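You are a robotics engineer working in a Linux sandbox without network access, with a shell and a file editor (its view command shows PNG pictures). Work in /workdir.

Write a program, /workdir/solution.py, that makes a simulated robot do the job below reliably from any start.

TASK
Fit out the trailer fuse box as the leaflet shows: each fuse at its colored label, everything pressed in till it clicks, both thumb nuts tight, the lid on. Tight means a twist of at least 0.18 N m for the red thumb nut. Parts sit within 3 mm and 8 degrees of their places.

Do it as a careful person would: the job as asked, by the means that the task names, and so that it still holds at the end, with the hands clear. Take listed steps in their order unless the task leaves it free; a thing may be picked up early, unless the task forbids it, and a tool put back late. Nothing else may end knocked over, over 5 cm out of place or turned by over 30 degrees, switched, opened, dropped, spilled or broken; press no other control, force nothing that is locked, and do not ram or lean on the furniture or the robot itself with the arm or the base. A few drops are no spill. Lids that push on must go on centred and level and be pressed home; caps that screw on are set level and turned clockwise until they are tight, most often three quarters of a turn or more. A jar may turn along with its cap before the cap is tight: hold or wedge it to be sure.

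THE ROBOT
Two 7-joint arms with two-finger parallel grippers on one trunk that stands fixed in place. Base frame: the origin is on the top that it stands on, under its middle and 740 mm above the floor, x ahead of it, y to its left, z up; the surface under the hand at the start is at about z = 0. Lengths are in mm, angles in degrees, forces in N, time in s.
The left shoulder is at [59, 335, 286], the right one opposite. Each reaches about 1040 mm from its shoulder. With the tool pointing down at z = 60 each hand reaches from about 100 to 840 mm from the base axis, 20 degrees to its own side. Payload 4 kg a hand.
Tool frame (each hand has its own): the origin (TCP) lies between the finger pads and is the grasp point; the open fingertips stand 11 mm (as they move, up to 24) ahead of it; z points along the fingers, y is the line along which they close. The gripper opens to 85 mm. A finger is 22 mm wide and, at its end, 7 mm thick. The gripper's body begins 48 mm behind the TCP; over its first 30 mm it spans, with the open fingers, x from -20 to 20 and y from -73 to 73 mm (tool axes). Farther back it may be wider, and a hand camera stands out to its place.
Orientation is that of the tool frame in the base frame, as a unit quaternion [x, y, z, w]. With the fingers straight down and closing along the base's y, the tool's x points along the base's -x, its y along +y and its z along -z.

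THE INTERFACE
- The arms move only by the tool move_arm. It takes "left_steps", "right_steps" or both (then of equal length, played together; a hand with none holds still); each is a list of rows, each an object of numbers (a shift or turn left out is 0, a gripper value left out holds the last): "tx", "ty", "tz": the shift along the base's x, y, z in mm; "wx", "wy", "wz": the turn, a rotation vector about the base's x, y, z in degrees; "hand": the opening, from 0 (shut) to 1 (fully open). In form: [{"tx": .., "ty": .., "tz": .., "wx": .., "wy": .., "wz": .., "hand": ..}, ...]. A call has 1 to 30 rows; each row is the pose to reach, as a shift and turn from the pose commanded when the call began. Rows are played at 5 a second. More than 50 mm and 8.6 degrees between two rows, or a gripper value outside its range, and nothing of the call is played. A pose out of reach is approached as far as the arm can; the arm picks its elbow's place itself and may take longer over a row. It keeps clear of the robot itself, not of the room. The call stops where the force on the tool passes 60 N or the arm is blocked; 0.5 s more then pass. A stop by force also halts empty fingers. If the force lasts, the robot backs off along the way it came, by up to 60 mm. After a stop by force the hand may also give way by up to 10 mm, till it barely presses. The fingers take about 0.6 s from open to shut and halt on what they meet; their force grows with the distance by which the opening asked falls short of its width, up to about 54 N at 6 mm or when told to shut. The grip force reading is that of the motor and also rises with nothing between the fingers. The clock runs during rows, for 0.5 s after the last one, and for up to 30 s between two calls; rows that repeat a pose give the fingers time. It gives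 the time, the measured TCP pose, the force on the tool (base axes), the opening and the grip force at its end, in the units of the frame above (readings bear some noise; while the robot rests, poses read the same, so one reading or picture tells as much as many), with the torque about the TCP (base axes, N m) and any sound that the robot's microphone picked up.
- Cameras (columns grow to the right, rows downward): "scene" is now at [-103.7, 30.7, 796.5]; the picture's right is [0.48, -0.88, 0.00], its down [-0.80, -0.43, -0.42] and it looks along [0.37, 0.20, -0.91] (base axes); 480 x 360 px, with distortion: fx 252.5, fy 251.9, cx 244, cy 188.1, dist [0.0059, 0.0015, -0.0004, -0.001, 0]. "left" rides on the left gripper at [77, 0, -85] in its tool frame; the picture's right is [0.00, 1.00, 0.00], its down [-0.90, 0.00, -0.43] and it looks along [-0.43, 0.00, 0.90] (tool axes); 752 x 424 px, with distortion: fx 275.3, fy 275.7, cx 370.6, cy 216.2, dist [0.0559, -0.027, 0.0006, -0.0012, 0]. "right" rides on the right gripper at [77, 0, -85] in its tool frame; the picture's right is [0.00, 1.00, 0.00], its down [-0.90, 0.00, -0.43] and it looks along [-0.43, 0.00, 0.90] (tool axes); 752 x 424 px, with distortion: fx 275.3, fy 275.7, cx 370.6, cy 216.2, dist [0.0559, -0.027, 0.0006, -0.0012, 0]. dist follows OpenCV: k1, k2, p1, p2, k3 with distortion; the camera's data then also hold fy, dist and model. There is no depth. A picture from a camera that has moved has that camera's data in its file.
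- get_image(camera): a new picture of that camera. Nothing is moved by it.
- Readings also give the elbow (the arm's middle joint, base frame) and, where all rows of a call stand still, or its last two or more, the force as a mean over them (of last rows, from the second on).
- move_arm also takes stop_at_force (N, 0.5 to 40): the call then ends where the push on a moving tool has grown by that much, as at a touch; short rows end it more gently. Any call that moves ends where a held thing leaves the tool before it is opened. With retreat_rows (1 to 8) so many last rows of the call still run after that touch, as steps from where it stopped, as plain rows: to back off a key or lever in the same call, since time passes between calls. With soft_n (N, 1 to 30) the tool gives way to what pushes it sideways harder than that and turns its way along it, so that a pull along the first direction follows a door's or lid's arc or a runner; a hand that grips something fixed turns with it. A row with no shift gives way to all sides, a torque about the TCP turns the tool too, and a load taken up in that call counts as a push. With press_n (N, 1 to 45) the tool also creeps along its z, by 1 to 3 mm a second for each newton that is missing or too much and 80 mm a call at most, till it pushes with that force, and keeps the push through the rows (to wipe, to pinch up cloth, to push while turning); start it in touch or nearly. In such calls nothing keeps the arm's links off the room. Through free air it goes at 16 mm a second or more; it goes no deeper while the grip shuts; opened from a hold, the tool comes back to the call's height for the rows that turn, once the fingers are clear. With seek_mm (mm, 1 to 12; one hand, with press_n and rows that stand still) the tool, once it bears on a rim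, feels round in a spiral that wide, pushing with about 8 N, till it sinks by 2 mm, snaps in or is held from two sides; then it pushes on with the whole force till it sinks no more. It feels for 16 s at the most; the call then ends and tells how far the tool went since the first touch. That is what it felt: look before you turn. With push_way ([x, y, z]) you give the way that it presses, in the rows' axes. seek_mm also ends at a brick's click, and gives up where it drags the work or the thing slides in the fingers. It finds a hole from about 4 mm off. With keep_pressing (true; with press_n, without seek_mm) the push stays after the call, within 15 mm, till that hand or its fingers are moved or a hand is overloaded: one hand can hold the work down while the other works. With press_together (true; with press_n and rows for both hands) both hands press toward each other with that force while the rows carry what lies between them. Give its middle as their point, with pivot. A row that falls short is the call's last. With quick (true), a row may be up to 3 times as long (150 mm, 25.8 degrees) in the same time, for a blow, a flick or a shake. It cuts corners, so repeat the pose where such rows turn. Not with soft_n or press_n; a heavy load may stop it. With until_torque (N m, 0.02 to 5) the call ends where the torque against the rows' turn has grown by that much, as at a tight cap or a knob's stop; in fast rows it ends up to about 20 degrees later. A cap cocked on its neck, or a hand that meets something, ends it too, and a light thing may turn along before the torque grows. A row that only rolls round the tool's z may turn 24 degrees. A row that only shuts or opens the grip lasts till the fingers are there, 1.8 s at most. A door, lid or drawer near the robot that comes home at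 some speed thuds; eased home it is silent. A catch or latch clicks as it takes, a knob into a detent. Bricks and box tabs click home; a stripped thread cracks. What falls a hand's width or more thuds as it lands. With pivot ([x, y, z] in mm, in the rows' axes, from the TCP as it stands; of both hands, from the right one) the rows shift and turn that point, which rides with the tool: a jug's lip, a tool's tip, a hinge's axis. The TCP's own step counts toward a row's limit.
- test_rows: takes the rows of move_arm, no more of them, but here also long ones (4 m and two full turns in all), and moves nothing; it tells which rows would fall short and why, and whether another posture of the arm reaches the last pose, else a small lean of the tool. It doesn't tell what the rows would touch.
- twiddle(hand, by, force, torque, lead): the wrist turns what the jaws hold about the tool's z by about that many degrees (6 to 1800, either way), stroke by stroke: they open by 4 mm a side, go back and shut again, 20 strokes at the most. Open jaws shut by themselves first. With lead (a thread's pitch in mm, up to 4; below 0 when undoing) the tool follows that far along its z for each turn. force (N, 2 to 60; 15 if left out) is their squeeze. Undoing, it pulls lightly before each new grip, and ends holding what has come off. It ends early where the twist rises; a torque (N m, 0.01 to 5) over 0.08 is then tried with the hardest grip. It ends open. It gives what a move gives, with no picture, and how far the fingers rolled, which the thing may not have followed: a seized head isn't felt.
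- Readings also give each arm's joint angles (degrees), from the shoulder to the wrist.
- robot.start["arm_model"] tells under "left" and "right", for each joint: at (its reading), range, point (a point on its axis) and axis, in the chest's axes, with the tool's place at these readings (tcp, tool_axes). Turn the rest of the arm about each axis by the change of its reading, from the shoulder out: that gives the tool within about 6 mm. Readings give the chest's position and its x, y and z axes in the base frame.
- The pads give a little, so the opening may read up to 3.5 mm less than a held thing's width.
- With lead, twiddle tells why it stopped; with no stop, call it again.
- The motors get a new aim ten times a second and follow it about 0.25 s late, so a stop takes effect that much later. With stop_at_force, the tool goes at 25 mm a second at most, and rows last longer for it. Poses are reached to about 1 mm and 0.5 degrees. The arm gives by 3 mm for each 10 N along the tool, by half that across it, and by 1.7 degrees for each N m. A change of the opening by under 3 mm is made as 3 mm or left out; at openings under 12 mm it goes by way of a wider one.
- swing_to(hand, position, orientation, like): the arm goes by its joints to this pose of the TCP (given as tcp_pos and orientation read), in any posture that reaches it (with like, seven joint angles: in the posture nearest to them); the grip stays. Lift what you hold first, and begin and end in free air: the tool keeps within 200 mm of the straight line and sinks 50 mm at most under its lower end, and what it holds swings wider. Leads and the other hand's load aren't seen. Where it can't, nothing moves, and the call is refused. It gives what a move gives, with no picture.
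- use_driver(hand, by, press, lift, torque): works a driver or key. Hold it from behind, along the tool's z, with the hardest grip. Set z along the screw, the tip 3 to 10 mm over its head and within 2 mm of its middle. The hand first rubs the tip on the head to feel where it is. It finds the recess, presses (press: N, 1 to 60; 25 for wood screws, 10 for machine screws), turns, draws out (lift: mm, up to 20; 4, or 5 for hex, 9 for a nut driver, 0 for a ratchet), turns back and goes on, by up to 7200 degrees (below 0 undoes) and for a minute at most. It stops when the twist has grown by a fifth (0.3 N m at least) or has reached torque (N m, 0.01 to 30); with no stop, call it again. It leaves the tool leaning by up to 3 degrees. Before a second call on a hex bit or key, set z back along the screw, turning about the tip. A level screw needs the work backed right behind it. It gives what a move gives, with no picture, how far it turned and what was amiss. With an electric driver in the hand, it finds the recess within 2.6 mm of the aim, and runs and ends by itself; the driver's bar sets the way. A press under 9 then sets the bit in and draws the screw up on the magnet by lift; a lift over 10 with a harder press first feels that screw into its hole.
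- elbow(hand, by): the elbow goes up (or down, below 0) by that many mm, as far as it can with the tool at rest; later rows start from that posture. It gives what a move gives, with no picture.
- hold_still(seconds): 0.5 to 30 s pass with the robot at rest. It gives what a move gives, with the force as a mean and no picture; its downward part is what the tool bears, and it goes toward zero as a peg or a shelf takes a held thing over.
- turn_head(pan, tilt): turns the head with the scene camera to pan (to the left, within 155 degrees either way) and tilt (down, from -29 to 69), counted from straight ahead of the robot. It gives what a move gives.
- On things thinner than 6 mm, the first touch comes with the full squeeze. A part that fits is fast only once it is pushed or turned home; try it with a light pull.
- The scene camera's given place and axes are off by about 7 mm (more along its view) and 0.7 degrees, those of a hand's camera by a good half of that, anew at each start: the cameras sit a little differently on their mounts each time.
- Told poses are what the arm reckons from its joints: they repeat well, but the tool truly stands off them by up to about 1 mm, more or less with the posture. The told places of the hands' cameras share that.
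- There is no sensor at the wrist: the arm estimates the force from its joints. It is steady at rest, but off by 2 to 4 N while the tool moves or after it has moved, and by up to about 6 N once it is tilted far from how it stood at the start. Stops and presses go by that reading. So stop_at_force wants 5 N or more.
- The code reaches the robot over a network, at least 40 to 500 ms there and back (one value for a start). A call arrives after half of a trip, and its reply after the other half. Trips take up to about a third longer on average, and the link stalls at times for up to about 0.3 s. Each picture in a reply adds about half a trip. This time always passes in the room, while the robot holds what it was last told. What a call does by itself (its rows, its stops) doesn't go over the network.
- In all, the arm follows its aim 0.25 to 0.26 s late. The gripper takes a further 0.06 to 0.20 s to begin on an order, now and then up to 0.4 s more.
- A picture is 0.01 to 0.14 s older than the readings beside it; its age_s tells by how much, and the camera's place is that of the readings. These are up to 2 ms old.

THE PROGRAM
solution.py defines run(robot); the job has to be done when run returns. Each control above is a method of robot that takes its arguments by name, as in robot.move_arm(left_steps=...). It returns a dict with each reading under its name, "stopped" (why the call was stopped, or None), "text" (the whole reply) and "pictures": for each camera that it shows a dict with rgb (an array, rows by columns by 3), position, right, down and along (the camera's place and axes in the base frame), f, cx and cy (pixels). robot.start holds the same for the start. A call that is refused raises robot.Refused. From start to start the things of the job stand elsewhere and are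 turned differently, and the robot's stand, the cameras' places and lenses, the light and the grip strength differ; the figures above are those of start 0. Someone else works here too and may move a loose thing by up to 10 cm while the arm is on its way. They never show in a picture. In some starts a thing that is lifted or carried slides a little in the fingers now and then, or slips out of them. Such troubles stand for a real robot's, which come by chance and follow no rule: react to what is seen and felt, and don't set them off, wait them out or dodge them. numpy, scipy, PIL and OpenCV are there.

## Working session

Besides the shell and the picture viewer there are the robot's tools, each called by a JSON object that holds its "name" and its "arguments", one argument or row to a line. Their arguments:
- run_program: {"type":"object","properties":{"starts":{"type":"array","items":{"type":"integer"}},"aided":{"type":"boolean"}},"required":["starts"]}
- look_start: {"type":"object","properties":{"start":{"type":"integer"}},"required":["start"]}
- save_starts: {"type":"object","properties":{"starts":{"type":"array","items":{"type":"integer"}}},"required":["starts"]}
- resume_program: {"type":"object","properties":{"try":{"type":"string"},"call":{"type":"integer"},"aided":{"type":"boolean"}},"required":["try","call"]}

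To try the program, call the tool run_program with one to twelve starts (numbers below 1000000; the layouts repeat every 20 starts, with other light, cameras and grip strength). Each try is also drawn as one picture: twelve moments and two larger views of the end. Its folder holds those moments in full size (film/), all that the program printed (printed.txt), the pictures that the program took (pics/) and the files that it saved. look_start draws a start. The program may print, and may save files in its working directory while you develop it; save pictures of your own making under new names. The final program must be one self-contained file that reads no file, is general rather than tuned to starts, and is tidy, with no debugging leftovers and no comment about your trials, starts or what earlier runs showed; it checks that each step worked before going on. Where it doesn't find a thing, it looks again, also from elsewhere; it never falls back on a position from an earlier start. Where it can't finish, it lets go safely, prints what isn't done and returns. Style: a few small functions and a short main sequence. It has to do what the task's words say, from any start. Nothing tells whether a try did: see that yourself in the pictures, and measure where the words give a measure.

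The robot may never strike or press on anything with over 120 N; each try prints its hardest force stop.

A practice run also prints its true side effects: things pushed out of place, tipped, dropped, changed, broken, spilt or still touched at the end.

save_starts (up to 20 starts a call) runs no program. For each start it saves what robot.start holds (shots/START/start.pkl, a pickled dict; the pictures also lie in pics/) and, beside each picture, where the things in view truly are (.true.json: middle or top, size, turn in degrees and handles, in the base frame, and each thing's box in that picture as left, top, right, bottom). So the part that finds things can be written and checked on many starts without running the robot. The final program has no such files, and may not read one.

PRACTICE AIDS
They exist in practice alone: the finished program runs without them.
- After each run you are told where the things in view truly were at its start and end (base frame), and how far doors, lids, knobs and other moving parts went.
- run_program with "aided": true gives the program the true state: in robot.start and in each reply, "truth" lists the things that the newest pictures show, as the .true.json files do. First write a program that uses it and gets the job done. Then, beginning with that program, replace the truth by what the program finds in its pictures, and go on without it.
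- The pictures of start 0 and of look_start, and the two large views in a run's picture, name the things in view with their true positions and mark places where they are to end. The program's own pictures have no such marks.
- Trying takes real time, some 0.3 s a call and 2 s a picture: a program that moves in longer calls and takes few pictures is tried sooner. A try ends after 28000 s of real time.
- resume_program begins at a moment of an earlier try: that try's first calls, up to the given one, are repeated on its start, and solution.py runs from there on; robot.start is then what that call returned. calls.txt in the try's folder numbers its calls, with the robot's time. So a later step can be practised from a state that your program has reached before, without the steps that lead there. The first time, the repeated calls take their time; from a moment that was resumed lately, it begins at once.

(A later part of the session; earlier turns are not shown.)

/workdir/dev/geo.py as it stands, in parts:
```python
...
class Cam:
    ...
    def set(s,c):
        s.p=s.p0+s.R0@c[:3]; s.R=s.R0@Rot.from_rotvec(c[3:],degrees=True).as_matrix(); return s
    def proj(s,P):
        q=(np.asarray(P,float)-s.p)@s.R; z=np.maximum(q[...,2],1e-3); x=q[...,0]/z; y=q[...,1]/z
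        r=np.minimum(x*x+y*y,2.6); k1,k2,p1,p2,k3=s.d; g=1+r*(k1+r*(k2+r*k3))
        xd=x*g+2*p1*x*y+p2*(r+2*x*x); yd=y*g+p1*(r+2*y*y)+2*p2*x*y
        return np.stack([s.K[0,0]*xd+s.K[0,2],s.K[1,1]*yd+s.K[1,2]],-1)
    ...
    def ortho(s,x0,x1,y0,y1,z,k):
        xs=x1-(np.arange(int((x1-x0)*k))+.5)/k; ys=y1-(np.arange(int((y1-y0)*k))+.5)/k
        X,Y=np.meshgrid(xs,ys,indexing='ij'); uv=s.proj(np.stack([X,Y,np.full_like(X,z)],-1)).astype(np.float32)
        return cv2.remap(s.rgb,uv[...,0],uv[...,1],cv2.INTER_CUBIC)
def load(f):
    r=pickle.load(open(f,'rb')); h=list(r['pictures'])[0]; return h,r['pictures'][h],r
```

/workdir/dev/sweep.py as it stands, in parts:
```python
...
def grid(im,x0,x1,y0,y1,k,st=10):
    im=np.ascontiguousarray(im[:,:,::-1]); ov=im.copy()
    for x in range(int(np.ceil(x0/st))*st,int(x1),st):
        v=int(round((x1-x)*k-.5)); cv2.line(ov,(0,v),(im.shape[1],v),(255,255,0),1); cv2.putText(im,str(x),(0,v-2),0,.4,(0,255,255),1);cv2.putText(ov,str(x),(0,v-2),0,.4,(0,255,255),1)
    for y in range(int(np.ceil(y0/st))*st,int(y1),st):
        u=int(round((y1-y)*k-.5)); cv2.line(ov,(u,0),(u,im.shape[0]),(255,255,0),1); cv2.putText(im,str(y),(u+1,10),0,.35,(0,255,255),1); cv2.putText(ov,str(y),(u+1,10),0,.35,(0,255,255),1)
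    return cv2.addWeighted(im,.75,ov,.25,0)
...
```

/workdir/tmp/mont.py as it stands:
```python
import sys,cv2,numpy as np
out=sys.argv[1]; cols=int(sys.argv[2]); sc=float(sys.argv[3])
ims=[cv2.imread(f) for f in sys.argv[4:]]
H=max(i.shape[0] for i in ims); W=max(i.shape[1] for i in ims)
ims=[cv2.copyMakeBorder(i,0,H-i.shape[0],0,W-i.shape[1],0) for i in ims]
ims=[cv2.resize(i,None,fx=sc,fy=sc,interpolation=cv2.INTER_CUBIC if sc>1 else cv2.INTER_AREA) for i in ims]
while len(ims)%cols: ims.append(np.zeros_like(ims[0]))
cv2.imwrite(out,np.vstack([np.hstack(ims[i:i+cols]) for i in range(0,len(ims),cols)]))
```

```bash
cd /workdir; R=$(ls -d runs/* | tail -1); echo $R; cat $R/printed.txt | cut -c1-260
```

```text
runs/006_start0
swing left dt 5.7 maxdq 113 None [ 0.5  0.1 -0.7] [ 0.1 -0.1  0.1] [ 2.3  6.5 -3.  -1.3  6.6  1.6 -6.5]
swing left dt 11.9 maxdq 219 None [ 0.   0.1 -0.1] [ 0.  -0.1 -0.2] [ 7.   0.1  9.4 -0.7  2.6  0.7  2. ]
swing left dt 12.3 maxdq 223 None [ 0.1 -0.3  0.3] [-0.1  0.2 -0.1] [ 2.8  6.7 -2.9 -1.6  6.8  2.2 -6.6]
swing right dt 4.5 maxdq 82 None [0.1 0.1 0.3] [-0.1 -0.2  0.2] [-4.3  0.1 -4.6  0.   0.6 -0.1 -0.2]
swing right dt 3.5 maxdq 45 None [-0.1 -0.1  0. ] [-0.1 -0.2  0.2] [-1.1  0.  -2.4 -0.1  2.1  0.  -0.8]
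swing right dt 5.8 maxdq 87 None [-0.1  0.  -0.2] [-0.   0.2  0.2] [-0.3 -0.  -0.1  0.1 -0.1 -0.1  0.4]
swing right dt 5.7 maxdq 86 None [-0.3  0.   0.4] [0.1 0.1 0.2] [ 0.1 -0.1  0.6  0.1 -0.7 -0.1  0.6]
swing right dt 5.8 maxdq 86 None [-0.5 -0.4  0.2] [ 0.2  0.  -0.1] [ 0.6 -0.5  1.4  0.8 -1.  -0.1  0.6]
swing right dt 15.4 maxdq 288 None [-0.2 -0.5 -0. ] [-0.2  0.1 -0.1] [-1.3  0.1 -3.1 -0.   2.7 -0.3 -1.4]
swing right dt 1.9 maxdq 11 None [-0.4  0.5  0.1] [-0.1 -0.  -0.1] [ 0.2  0.   0.6 -0.1 -0.3  0.2  0.1]
swing right dt 1.9 maxdq 13 None [0.2 0.  0.4] [-0.   0.1 -0.1] [-1.5  0.1 -2.5 -0.1  2.  -0.5 -1.5]
swing right dt 5.1 maxdq 72 None [-0.1 -0.1  0.5] [-0.3  0.2 -0.2] [-0.8  0.1 -0.9 -0.5 -0.   0.7  0.3]
swing right dt 2.1 maxdq 15 None [ 0.1  0.  -0.1] [-0.1 -0.2 -0.2] [-1.1  0.2 -1.8 -0.3  1.7  0.8 -1.3]
swing right dt 10.5 maxdq 190 None [-0.4  0.1  0.3] [ 0.1 -0.2 -0.1] [ 0.4 -0.1  0.7  0.2 -1.6  0.   1.6]
no posture right [260.  358.4  87.2]
swing right dt 13.2 maxdq 244 None [ 0.2  0.  -0.6] [-0.1  0.1  0.1] [-0.4  0.4 -2.6 -0.7  2.5  0.3 -0.1]
swing right dt 4.9 maxdq 79 None [0.1 0.6 0.4] [ 0.1  0.  -0.1] [-1.2  0.  -1.6 -0.   1.4  0.4 -1.1]
swing right dt 12.8 maxdq 236 None [-0.1 -0.1 -0.3] [0.1 0.3 0. ] [ 0.3 -0.3  3.1  0.8 -2.9 -0.5  0.7]
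swing right dt 16.8 maxdq 315 None [-0.1 -0.4 -0.2] [-0.2 -0.  -0.2] [-2.6  0.1 -3.5 -0.1  2.7 -0.7 -2.7]
swing right dt 6.5 maxdq 109 None [0.1 0.6 0.2] [-0.3  0.2  0.2] [-1.   0.  -0.6 -0.3 -0.4  0.2  1.1]
swing right dt 5.8 maxdq 95 None [-0.3  0.1  0.1] [-0.1 -0.2  0.2] [-0.6  0.5 -0.8 -0.4  1.1 -0.2 -0.8]
swing right dt 1.4 maxdq 10 None [ 0.4  0.3 -0.2] [0.  0.2 0.1] [-1.2  0.8 -1.5 -0.7  1.2  0.2 -1. ]
swing right dt 10.0 maxdq 181 None [-0.2  0.4 -0.3] [-0.2 -0.1  0.2] [ 0.4 -0.1  0.5  0.   0.3  0.1 -0. ]
swing right dt 11.2 maxdq 204 None [ 0.3  0.3 -0.2] [-0.   0.2 -0.2] [-0.3  0.5 -0.3 -0.5  0.2  0.2 -0.3]
swing right dt 1.6 maxdq 13 None [-0.2  0.4 -0.1] [0.  0.2 0.2] [ 0.3  0.1  0.7 -0.2 -0.5  0.4  0.6]
no posture right [ 352.2 -240.    35.4]
swing right dt 2.8 maxdq 42 None [-0.1 -0.5 -0.4] [0.1 0.  0. ] [-1.5 -0.  -1.3  0.1  0.  -0.2  0.3]
swing right dt 10.1 maxdq 182 None [ 0.  -0.   0.1] [ 0.3 -0.2  0.1] [ 1.1 -0.3  1.8  0.3 -0.3  0.2  0.9]
swing right dt 4.7 maxdq 78 None [ 0.1 -0.2  0.1] [-0.  -0.2 -0. ] [ 1.4  1.   1.4 -1.3  0.9  0.1  0.9]
swing left dt 2.4 maxdq 24 None [-0.1 -0.2 -0.1] [ 0.2 -0.  -0.2] [  6.3   9.6  -0.   -1.3  11.5   2.3 -12.5]
swing left dt 5.3 maxdq 89 None [-0.3  0.4  0.1] [-0.1 -0.2 -0. ] [-2.6 -0.1 -2.3  0.   0.1 -0.1  0.3]
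swing left dt 5.5 maxdq 83 None [-0.1  0.2 -0.6] [ 0.   0.  -0.2] [ 2.   0.   2.7  0.1 -0.6 -0.1  1.2]
swing left dt 3.2 maxdq 33 None [ 0.1 -0.3 -0.4] [-0.2 -0.   0.2] [ 0.   0.1  0.5 -0.  -0.4  0.   0.4]
```

```bash
cd /workdir
R=runs/006_start0; python3 tmp/mont.py tmp/a.png 2 1.25 $R/box{4,5,6,7,8,9}.png;  python3 tmp/mont.py tmp/b.png 2 1.1 $R/rack{0,1,4,5}.png $R/mast1.png $R/lid3.png
```

```text
(no output)
```

View /workdir/tmp/a.png

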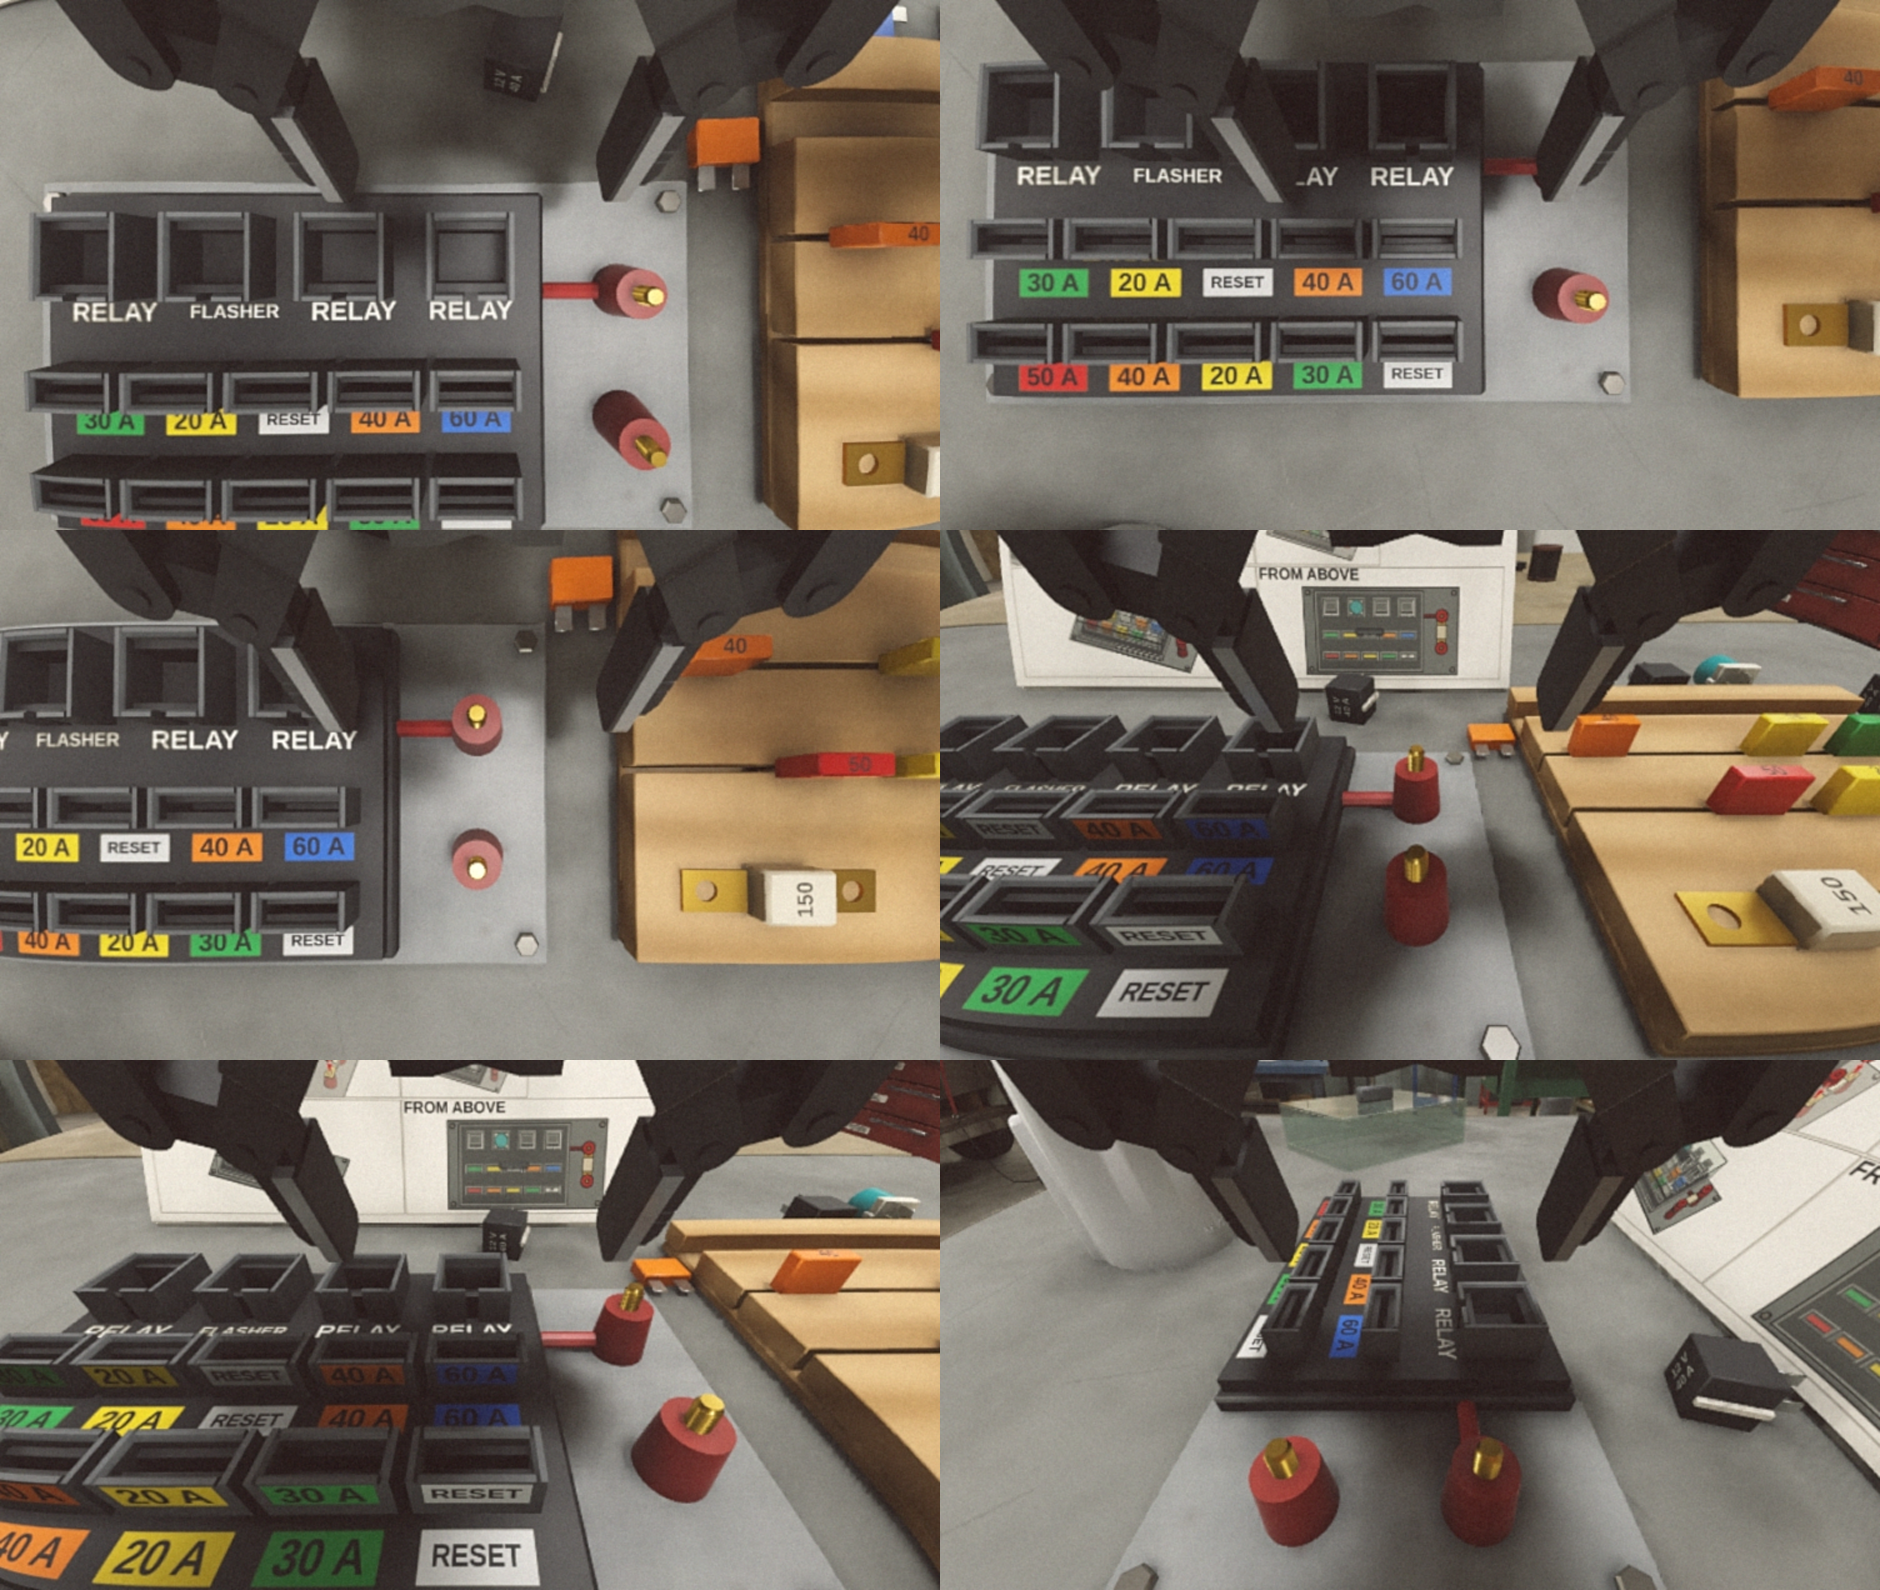

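View /workdir/tmp/b.png

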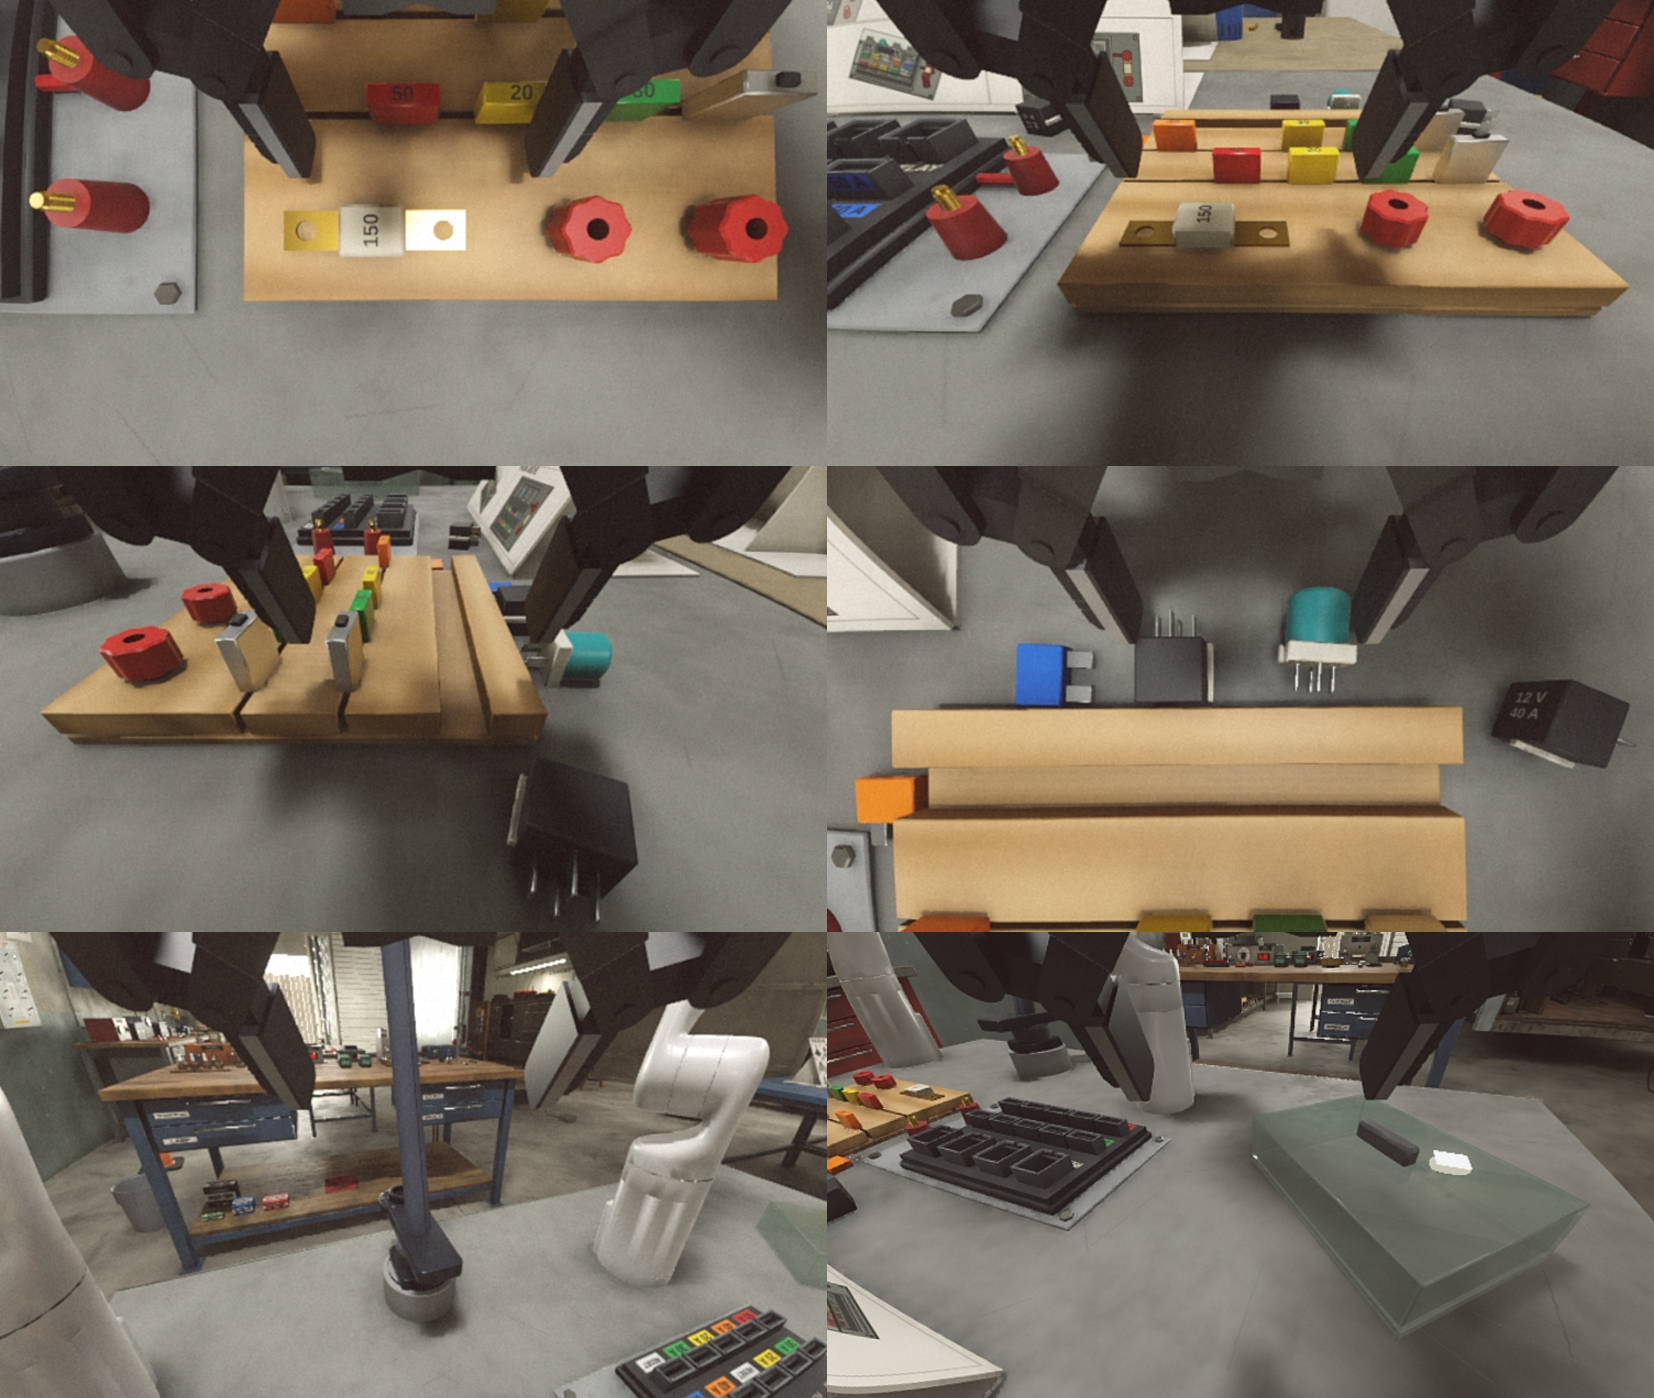

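```bash
cd /workdir/dev; cat > ef.py <<'E'
from geo import *
def logim(c):
    if not hasattr(c,'L'): c.L=cv2.GaussianBlur(np.sqrt(c.rgb.astype(np.float32)+8),(0,0),.6)
    return c.L
def rect(cx,cy,z,sx,sy):
    P=np.array([[cx+a*sx/2,cy+b*sy/2,z] for a,b in((-1,-1),(1,-1),(1,1),(-1,1))]); return [(P[i],P[(i+1)%4]) for i in range(4)]
def circ(cx,cy,z,r,n=12):
    a=np.arange(n+1)*2*np.pi/n; r=r*(1+(1-np.cos(np.pi/n))*.6); P=np.c_[cx+r*np.cos(a),cy+r*np.sin(a),np.full(n+1,z)]; return [(P[i],P[i+1]) for i in range(n)]
def hidden(cam,P,boxes):
    d=P-cam; out=np.zeros(len(P),bool)
    for lo,hi in boxes:
        with np.errstate(all='ignore'):
            a=(np.array(lo)+.3-cam)/d; b=(np.array(hi)-.3-cam)/d
        t0=np.minimum(a,b).max(1); t1=np.maximum(a,b).min(1); out|=(t0<t1)&(t0<.995)&(t1>0)
    return out
def fingers(c,uv):
    u=abs(uv[:,0]-370);v=uv[:,1]
    return ((v>245)&(u>65)&(u<125+(v-245)*1.3))|(v>400)|(uv[:,0]<6)|(uv[:,0]>745)|(v<6)
def measure(c,S,boxes,r,mask=True):
    t=np.linspace(.15,.85,9); P=S[:,0,None]+(S[:,1]-S[:,0])[:,None]*t[:,None]
    uv=c.proj(P); ok=~(hidden(c.p,P.reshape(-1,3),boxes)|(fingers(c,uv.reshape(-1,2)) if mask else False)).reshape(-1,9)
    ok=ok.all(1)&(np.linalg.norm(P[:,4]-c.p,axis=1)<330)&((P[:,4]-c.p)@c.R[:,2]>50)
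    tg=uv[:,-1]-uv[:,0]; tg/=np.linalg.norm(tg,axis=1)[:,None]+1e-9; n=np.c_[-tg[:,1],tg[:,0]]
    o=np.arange(-r-.5,r+.51,.25); q=(uv[:,:,None]+n[:,None,None]*o[:,None]).astype(np.float32).reshape(-1,len(o),2)
    v=cv2.remap(logim(c),q[...,0],q[...,1],cv2.INTER_CUBIC).reshape(len(S),9,len(o),3).mean(1)
    g=np.linalg.norm(v[:,4:]-v[:,:-4],axis=2); oo=o[2:-2]
    pk=np.zeros_like(g); pk[:,1:-1]=g[:,1:-1]*((g[:,1:-1]>=g[:,2:])&(g[:,1:-1]>=g[:,:-2]))
    k=np.argmax(pk*np.exp(-.5*(oo/(r*.6))**2),1); s=pk[np.arange(len(S)),k]; ok&=s>.3
    return np.where(ok)[0],(uv[:,4]+n*oo[k][:,None])[ok],n[ok],np.minimum(s[ok],1.5)/1.5
def fit(model,par,views,cal,rs=(5,3,2,1.5),free=None,fitcal=True,shift=False):
    keys=[k for k in par if free is None or k in free]; x=np.r_[[par[k] for k in keys],cal['left'],cal['right'],np.zeros(3*len(views) if shift else 0)]; x0=x.copy(); nk=len(keys)
    def setup(x):
        for i,(h,c) in enumerate(views):
            c.set(x[nk:nk+6] if h=='left' else x[nk+6:nk+12])
            if shift: c.p=c.p+x[nk+12+3*i:nk+15+3*i]
        S,B=model(dict(par,**dict(zip(keys,x)))); return np.array(S),B
    for r in rs:
        S,B=setup(x); M=[measure(c,S,B,r) for h,c in views]
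        def res(x):
            S,_=setup(x); mid=S.mean(1)
            return np.concatenate([((c.proj(mid[i])-uv)*n).sum(1)*w for (h,c),(i,uv,n,w) in zip(views,M)]+[(x-x0)[:nk]*.03,(x-x0)[nk:nk+12]*(.01 if fitcal else 50),x[nk+12:]*2])
        s=least_squares(res,x,loss='cauchy',f_scale=.4,max_nfev=12); x=s.x
    setup(x); print('n',len(s.fun),'med',np.median(abs(s.fun)).round(3))
    if shift: print('shift rms',x[nk+12:].reshape(-1,3).std(0).round(2))
    return dict(par,**dict(zip(keys,x[:nk].round(2).tolist()))),{'left':x[nk:nk+6],'right':x[nk+6:nk+12]}
def draw(c,S,B,k=3,crop=None):
    im=cv2.resize(np.ascontiguousarray((255*(c.rgb[:,:,::-1]/255.)**.7).astype(np.uint8)),None,fx=k,fy=k,interpolation=cv2.INTER_CUBIC); S=np.array(S)
    P=(S[:,0,None]+(S[:,1]-S[:,0])[:,None]*np.linspace(0,1,12)[:,None]).reshape(-1,3); P=P[~hidden(c.p,P,B)]
    uv=(c.proj(P)+.5)*k-.5
    for u in uv: cv2.circle(im,tuple(np.round(u).astype(int).tolist()),1,(255,0,255),-1) if abs(u).max()<5000 else 0
    if crop is not None:
        m=((c.proj(np.array(crop[0],float))+.5)*k).astype(int); w,h=crop[1]; im=cv2.copyMakeBorder(im,h,h,w,w,0)[m[1]+h//2:m[1]+h//2+h,m[0]+w//2:m[0]+w//2+w]
    return im[::-1,::-1]
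def V(names):
    o=[]
    for n in names:
        try: h,p,_=load('../runs/%s.pkl'%n); o.append((h,Cam(p)))
        except FileNotFoundError: pass
    return o
E
cat > fitbox.py <<'E'
from ef import *
views=V(['003_start0/box%d'%i for i in range(4)]+['005_start0/'+n for n in 'box0 box1 box2 box3 near3 near4 near5 near6 low0'.split()]+['006_start0/box%d'%i for i in range(14)])
cal={'left':pickle.load(open('cal0.pkl','rb'))['left'],'right':np.array([0,0,0,-.38,.36,0])}
def labels(p):
    return [e for x in(p['lx1'],p['lx2']) for i in range(5) for e in rect(x,p['ly']+(i-2)*p['lp'],p['lz'],p['lh'],p['lw'])]
def occl(p):
    return [((x-p['hl']/2,p['ly']+(i-2)*p['lp']-p['hw']/2,0),(x+p['hl']/2,p['ly']+(i-2)*p['lp']+p['hw']/2,p['hz'])) for x in(p['hx1'],p['hx2']) for i in range(5)]+[((p['sx']-p['sw']/2,p['sy']+(i-1.5)*p['sp']-p['sw']/2,0),(p['sx']+p['sw']/2,p['sy']+(i-1.5)*p['sp']+p['sw']/2,p['sz'])) for i in range(4)]
p=dict(lx1=225.7,lx2=185.7,ly=270.3,lp=40,lz=22,lh=12.4,lw=30.6,hx1=245,hx2=208,hl=17,hw=36,hz=39.5,sx=297,sy=270,sp=52,sw=35,sz=40)
def m1(p): return labels(p),occl(p)
L=[v for v in views if v[0]=='left']
p,cal=fit(m1,p,L,cal,free=['lx1','lx2','ly','lp','lz','lh','lw'],rs=(8,5,3,2)); print(p,cal)
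_,cal=fit(m1,p,[v for v in views if v[0]=='right'],cal,free=[],rs=(12,8,5,3,2)); print(cal)
p,cal=fit(m1,p,views,cal,free=['lx1','lx2','ly','lp','lz','lh','lw'],rs=(2,2),shift=True); print(p,cal)
pickle.dump(cal,open('cal1.pkl','wb'))
import sweep
c=views[2][1]; c2=views[17][1]
cv2.imwrite('../tmp/a.png',np.hstack([sweep.grid((255*(k.ortho(170,335,105,265,39.5,5)/255.)**.7).astype(np.uint8),170,335,105,265,5) for k in(c,views[18][1])]))
E
python3 fitbox.py
```

```text
n 425 med 0.227
{'lx1': 225.77, 'lx2': 184.73, 'ly': 270.57, 'lp': 40.03, 'lz': 21.91, 'lh': 12.22, 'lw': 30.34, 'hx1': 245, 'hx2': 208, 'hl': 17, 'hw': 36, 'hz': 39.5, 'sx': 297, 'sy': 270, 'sp': 52, 'sw': 35, 'sz': 40} {'left': array([ 3.89109377, -3.51736177, -5.54867679, -0.26802926,  0.35329524,
        0.06253051]), 'right': array([ 0.  ,  0.  ,  0.  , -0.38,  0.36,  0.  ])}
n 315 med 0.25
{'left': array([ 3.89109377, -3.51736177, -5.54867679, -0.26802926,  0.35329524,
        0.06253051]), 'right': array([ 0.38752205,  0.40587499, -1.93194961, -0.34372995,  0.23870965,
       -0.00611467])}
n 815 med 0.11
shift rms [0.17 0.09 0.11]
{'lx1': 225.72, 'lx2': 184.68, 'ly': 270.43, 'lp': 40.02, 'lz': 22.21, 'lh': 12.28, 'lw': 30.37, 'hx1': 245, 'hx2': 208, 'hl': 17, 'hw': 36, 'hz': 39.5, 'sx': 297, 'sy': 270, 'sp': 52, 'sw': 35, 'sz': 40} {'left': array([ 4.01113146, -3.08578027, -5.74084916, -0.15499726,  0.27755257,
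        0.05123308]), 'right': array([ 0.2549964 ,  0.4828749 , -2.23961826, -0.34014041,  0.26362157,
       -0.04173059])}
```

View /workdir/tmp/a.png

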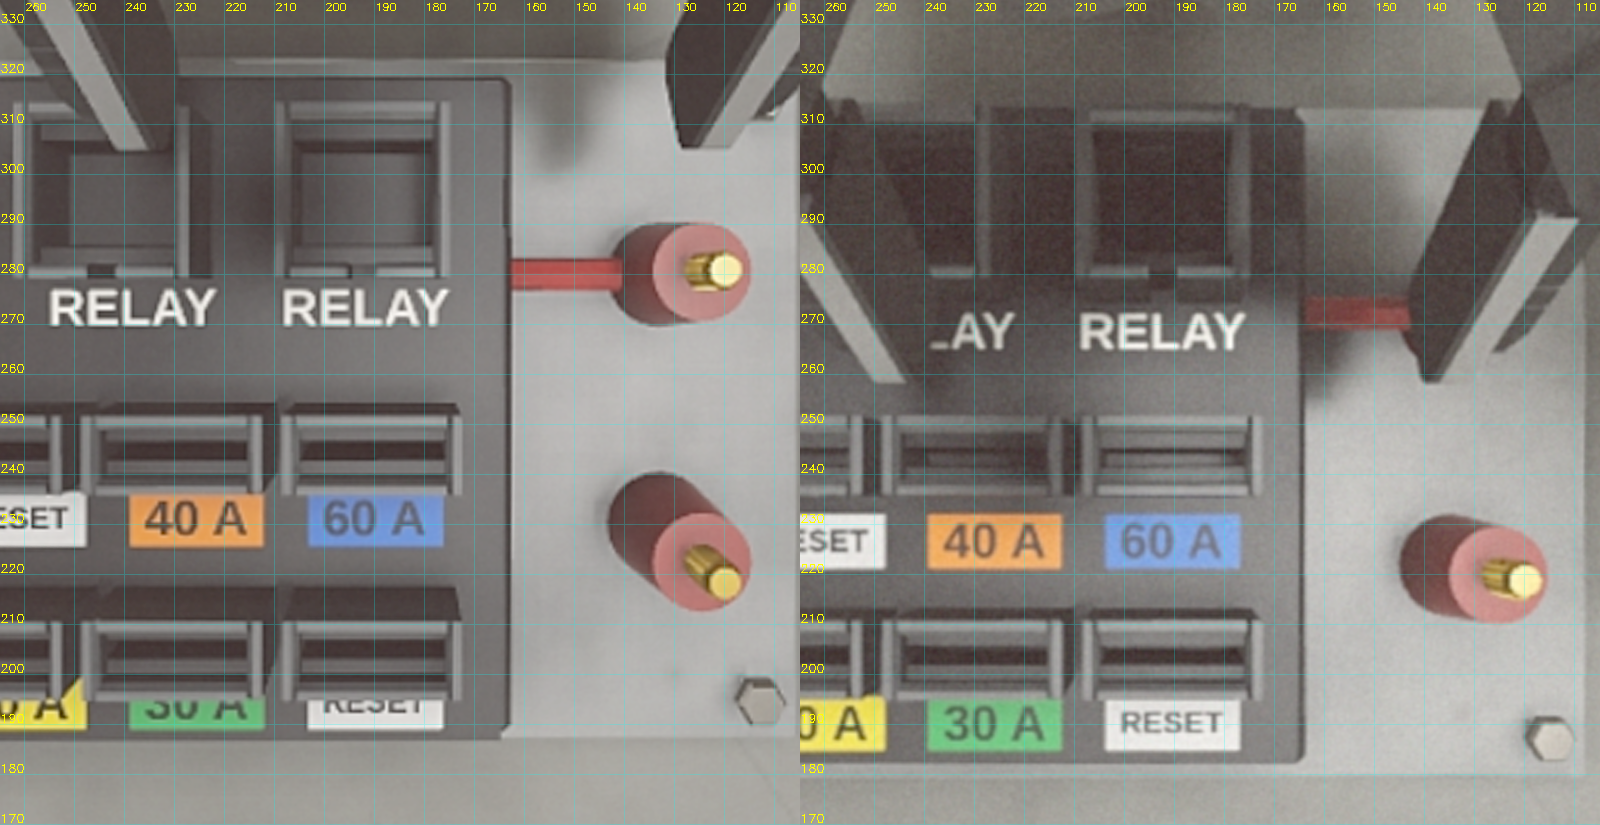

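```bash
cd /workdir/dev; cat > fitbox2.py <<'E'
from ef import *
views=V(['003_start0/box%d'%i for i in range(4)]+['005_start0/'+n for n in 'box0 box1 box2 box3 near3 near4 near5 near6 low0'.split()]+['006_start0/box%d'%i for i in range(14)])
cal=pickle.load(open('cal1.pkl','rb'))
p=dict(lx1=225.7,lx2=184.7,ly=270.4,lp=40,lz=22.2,lh=12.3,lw=30.4,hx1=243.8,hx2=202.8,hl=15.7,hw=35.7,hz=39.5,sx=296.7,sy=270.4,sp=52,sw=35,sz=39,
 p1=280,p2=224,py=128,pz=30,pr=10.3,tz=45,tr=3.4,bx=250,by=270.4,bl=149,bw=217,qx=250,qy=244,ql=163,qw=305,qz=4,ez=12,el=155,ew=223)
def m(p):
    S=[e for x in(p['lx1'],p['lx2']) for i in range(5) for e in rect(x,p['ly']+(i-2)*p['lp'],p['lz'],p['lh'],p['lw'])]
    H=[(x,p['ly']+(i-2)*p['lp'],p['hl'],p['hw'],p['hz']) for x in(p['hx1'],p['hx2']) for i in range(5)]+[(p['sx'],p['sy']+(i-1.5)*p['sp'],p['sw'],p['sw'],p['sz']) for i in range(4)]
    H+=[(p['bx'],p['by'],p['bl'],p['bw'],p['lz']),(p['bx'],p['by'],p['el'],p['ew'],p['ez']),(p['qx'],p['qy'],p['ql'],p['qw'],p['qz'])]
    B=[]
    for x,y,l,w,z in H: S+=rect(x,y,z,l,w); B.append(((x-l/2,y-w/2,0),(x+l/2,y+w/2,z)))
    for x in(p['p1'],p['p2']):
        S+=circ(x,p['py'],p['pz'],p['pr'])+circ(x,p['py'],p['tz'],p['tr'],8); B.append(((x-3,p['py']-3,0),(x+3,p['py']+3,p['tz'])))
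    return S,B
import sys
# triangulate stud and post tops by colour
for x in(280,222):
  for nm,f in(('post',lambda im:(im[...,0]>im[...,1]*1.5)&(im[...,0]>120)),):
    pass
p,cal=fit(m,p,views,cal,rs=(6,4,3,2,1.5),shift=True); print(p,cal)
S,B=m(p)
cv2.imwrite('../tmp/a.png',np.vstack([np.hstack([draw(views[i][1],S,B,3,([250,160,25],(900,620))) for i in r]) for r in((2,19),(20,22))]))
pickle.dump(cal,open('cal2.pkl','wb'))
E
python3 fitbox2.py
```

```text
n 2261 med 0.198
shift rms [0.17 0.12 0.17]
{'lx1': 225.75, 'lx2': 184.71, 'ly': 270.46, 'lp': 40.01, 'lz': 22.05, 'lh': 12.31, 'lw': 30.35, 'hx1': 243.83, 'hx2': 202.88, 'hl': 15.92, 'hw': 36.06, 'hz': 39.77, 'sx': 296.86, 'sy': 270.46, 'sp': 52.05, 'sw': 34.98, 'sz': 39.64, 'p1': 280.31, 'p2': 223.64, 'py': 127.88, 'pz': 29.42, 'pr': 9.88, 'tz': 44.11, 'tr': 2.75, 'bx': 249.84, 'by': 270.53, 'bl': 147.84, 'bw': 218.64, 'qx': 252.6, 'qy': 247.22, 'ql': 161.55, 'qw': 304.54, 'qz': 11.34, 'ez': 11.45, 'el': 155.94, 'ew': 224.11} {'left': array([ 3.84850176, -2.90374654, -5.46460276, -0.07652488,  0.32081347,
        0.07158158]), 'right': array([ 0.10371859,  0.22280765, -2.17477331, -0.40735172,  0.3032242 ,
       -0.00866048])}
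```

View /workdir/tmp/a.png

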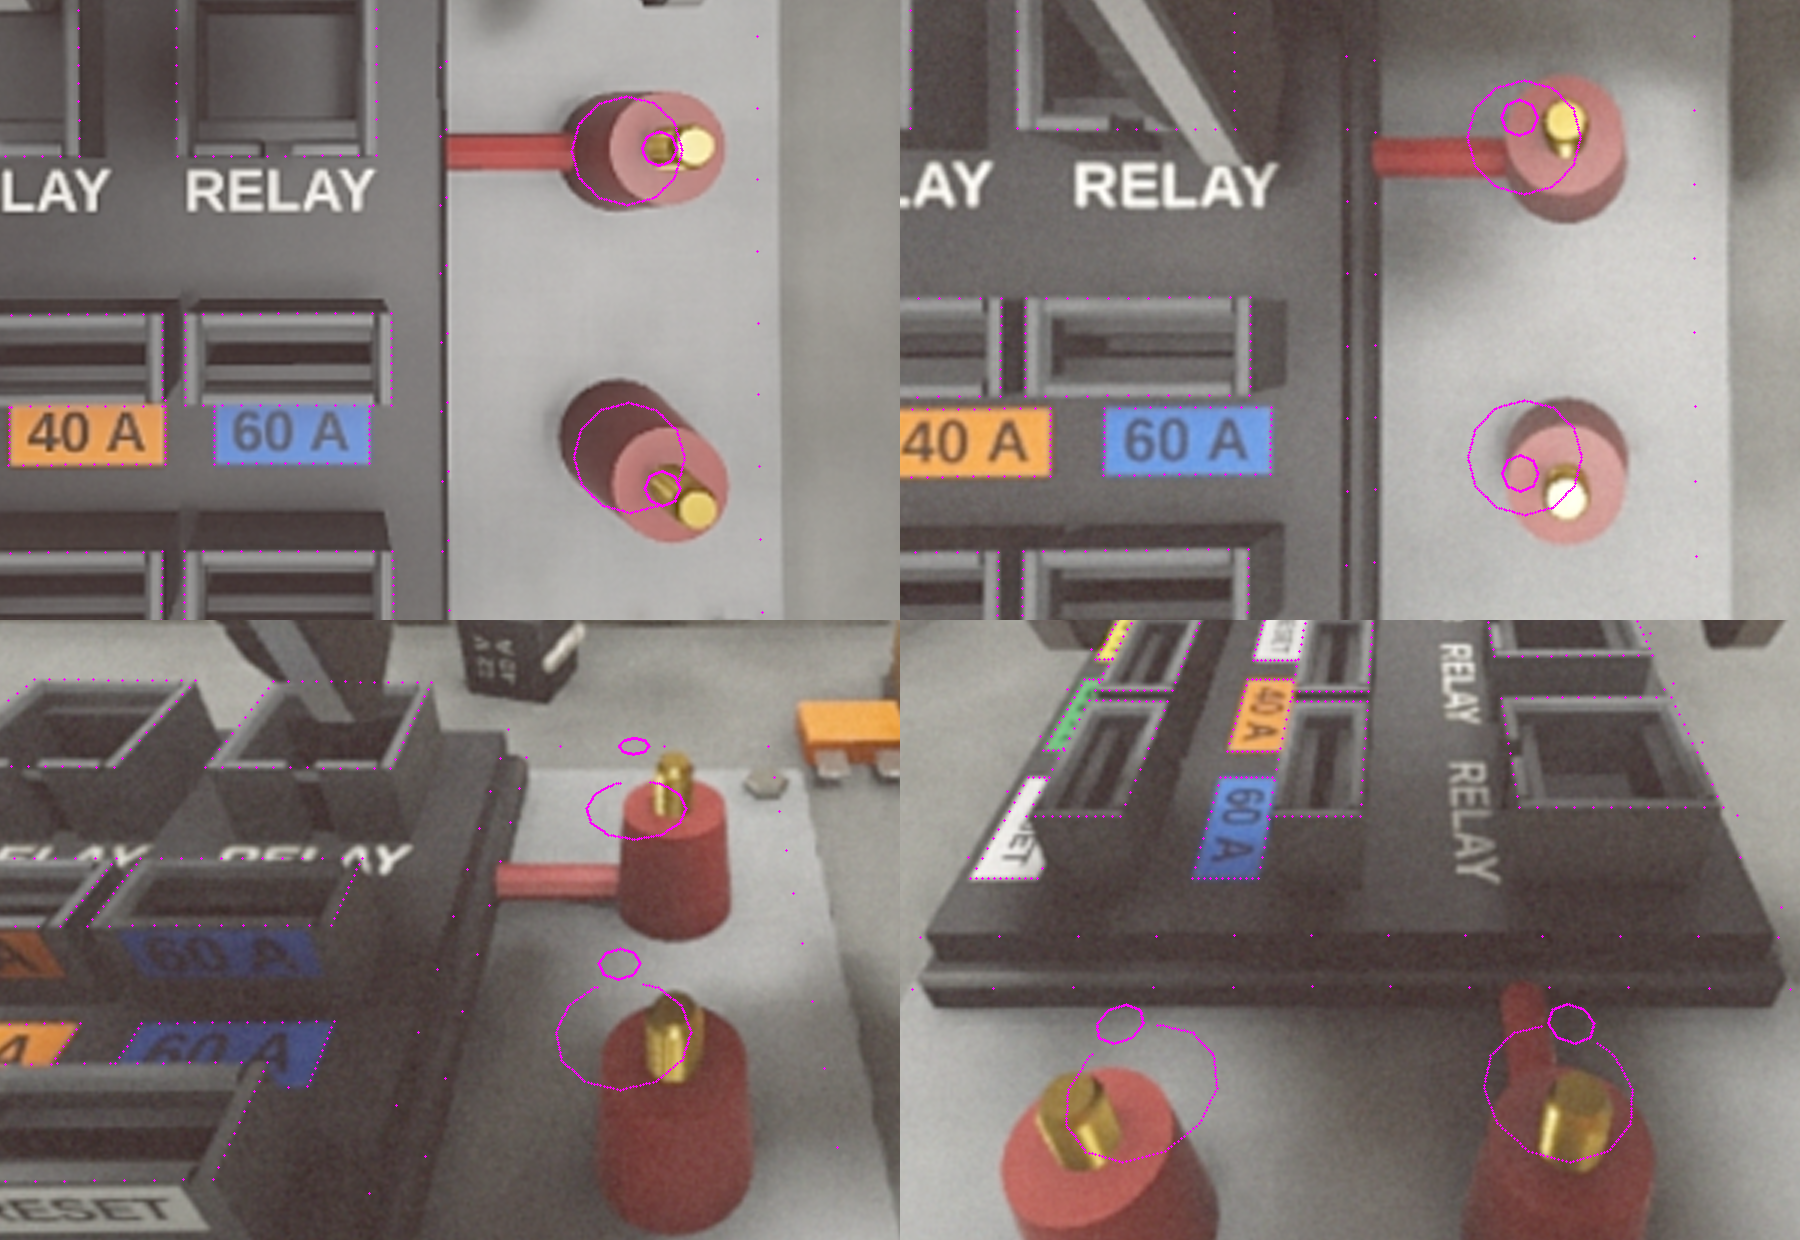

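```bash
cd /workdir/dev; sed -i 's/p1=280,p2=224,py=128,pz=30,pr=10.3,tz=45,tr=3.4,bx=250,by=270.4,bl=149,bw=217,qx=250,qy=244,ql=163,qw=305,qz=4,ez=12,el=155,ew=223/p1=280,p2=220,py=120.4,pz=30,pr=10.3,tz=43,tr=3.4,bx=250,by=270.4,bl=148,bw=217,qx=250,qy=243,ql=172,qw=308,qz=4,ez=12,el=155,ew=223/; s/for r in((2,19),(20,22))/for r in((2,22),)/; s/(900,620)/(900,520)/' fitbox2.py; python3 fitbox2.py; cp ../tmp/a.png ../tmp/b.png
cat > fitrack.py <<'E'
from ef import *
views=V(['003_start0/'+n for n in 'rack0 rack1 rack2 parts'.split()]+['005_start0/rack%d'%i for i in range(8)]+['005_start0/part%d'%i for i in range(7)]+['006_start0/rack%d'%i for i in range(8)])
cal=pickle.load(open('cal2.pkl','rb'))
p=dict(x0=177,x1=396,y0=-178,y1=41,z=22,g0=347,g1=371,fx1=260.2,fx2=305.2,fy=-69.6,fp=46,ft=9,fw=29,fz=43,bz=50,mx=207.2,my=-9.6,ml=26,mw=22,mz=35,tl=82,tw=18,tz=23,hr=4.5,hp=60,n1=-99.6,n2=-154.6,nx=207.2,nr=4,nz=41)
def m(p):
    S=rect((p['x0']+p['g0'])/2,(p['y0']+p['y1'])/2,p['z'],p['g0']-p['x0'],p['y1']-p['y0'])+rect((p['x1']+p['g1'])/2,(p['y0']+p['y1'])/2,p['z'],p['x1']-p['g1'],p['y1']-p['y0'])
    S=[(a+(b-a)*i/4,a+(b-a)*(i+1)/4) for a,b in S for i in range(4)]
    B=[((p['x0'],p['y0'],0),(p['g0'],p['y1'],p['z'])),((p['g1'],p['y0'],0),(p['x1'],p['y1'],p['z']))]
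    H=[(x,p['fy']+i*p['fp'],p['ft'],p['fw'],p['bz'] if i==-2 else p['fz']) for x,I in((p['fx1'],(-2,-1,0,1)),(p['fx2'],(-2,-1,0,2))) for i in I]+[(p['mx'],p['my'],p['mw'],p['ml'],p['mz']),(p['mx'],p['my'],p['tw'],p['tl'],p['tz'])]
    for x,y,l,w,z in H: S+=rect(x,y,z,l,w); B.append(((x-l/2,y-w/2,0),(x+l/2,y+w/2,z)))
    for s in(-1,1): S+=circ(p['mx'],p['my']+s*p['hp']/2,p['tz'],p['hr'],8)
    for y in(p['n1'],p['n2']): S+=circ(p['nx'],y,p['nz'],p['nr'],8); B.append(((p['nx']-11,y-11,0),(p['nx']+11,y+11,p['nz'])))
    return S,B
p,cal=fit(m,p,views,cal,rs=(8,6,4,3,2,1.5),shift=True,fitcal=False); print(p)
S,B=m(p)
cv2.imwrite('../tmp/a.png',np.vstack([cv2.imread('../tmp/b.png'),np.hstack([draw(views[i][1],S,B,2,(t,(900,700))) for i,t in ((1,[240,-70,25]),(2,[330,-70,25]))])]))
E
python3 fitrack.py
```

```text
n 2706 med 0.166
shift rms [0.15 0.15 0.15]
{'lx1': 225.71, 'lx2': 184.71, 'ly': 270.44, 'lp': 40.01, 'lz': 21.99, 'lh': 12.3, 'lw': 30.35, 'hx1': 243.78, 'hx2': 202.85, 'hl': 15.91, 'hw': 36.06, 'hz': 39.69, 'sx': 296.83, 'sy': 270.44, 'sp': 52.06, 'sw': 34.98, 'sz': 39.55, 'p1': 280.71, 'p2': 218.8, 'py': 120.48, 'pz': 29.49, 'pr': 10.53, 'tz': 40.56, 'tr': 3.04, 'bx': 249.87, 'by': 269.8, 'bl': 150.31, 'bw': 216.91, 'qx': 250.06, 'qy': 240.2, 'ql': 169.16, 'qw': 307.37, 'qz': 3.62, 'ez': 10.77, 'el': 156.16, 'ew': 223.01} {'left': array([ 3.69924593, -3.01813114, -5.34981413, -0.09046983,  0.35632098,
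        0.09256521]), 'right': array([ 0.14127833,  0.15321016, -2.12762995, -0.4305996 ,  0.29170434,
       -0.02386311])}
n 1172 med 0.205
shift rms [0.18 0.22 0.09]
{'x0': 174.84, 'x1': 394.77, 'y0': -178.0, 'y1': 40.9, 'z': 20.96, 'g0': 348.89, 'g1': 370.89, 'fx1': 259.84, 'fx2': 304.78, 'fy': -69.62, 'fp': 46.07, 'ft': 8.78, 'fw': 28.8, 'fz': 41.77, 'bz': 48.67, 'mx': 206.78, 'my': -9.5, 'ml': 28.23, 'mw': 22.08, 'mz': 32.97, 'tl': 82.93, 'tw': 18.0, 'tz': 22.29, 'hr': 4.33, 'hp': 62.13, 'n1': -99.63, 'n2': -151.64, 'nx': 206.77, 'nr': 4.27, 'nz': 40.4}
```

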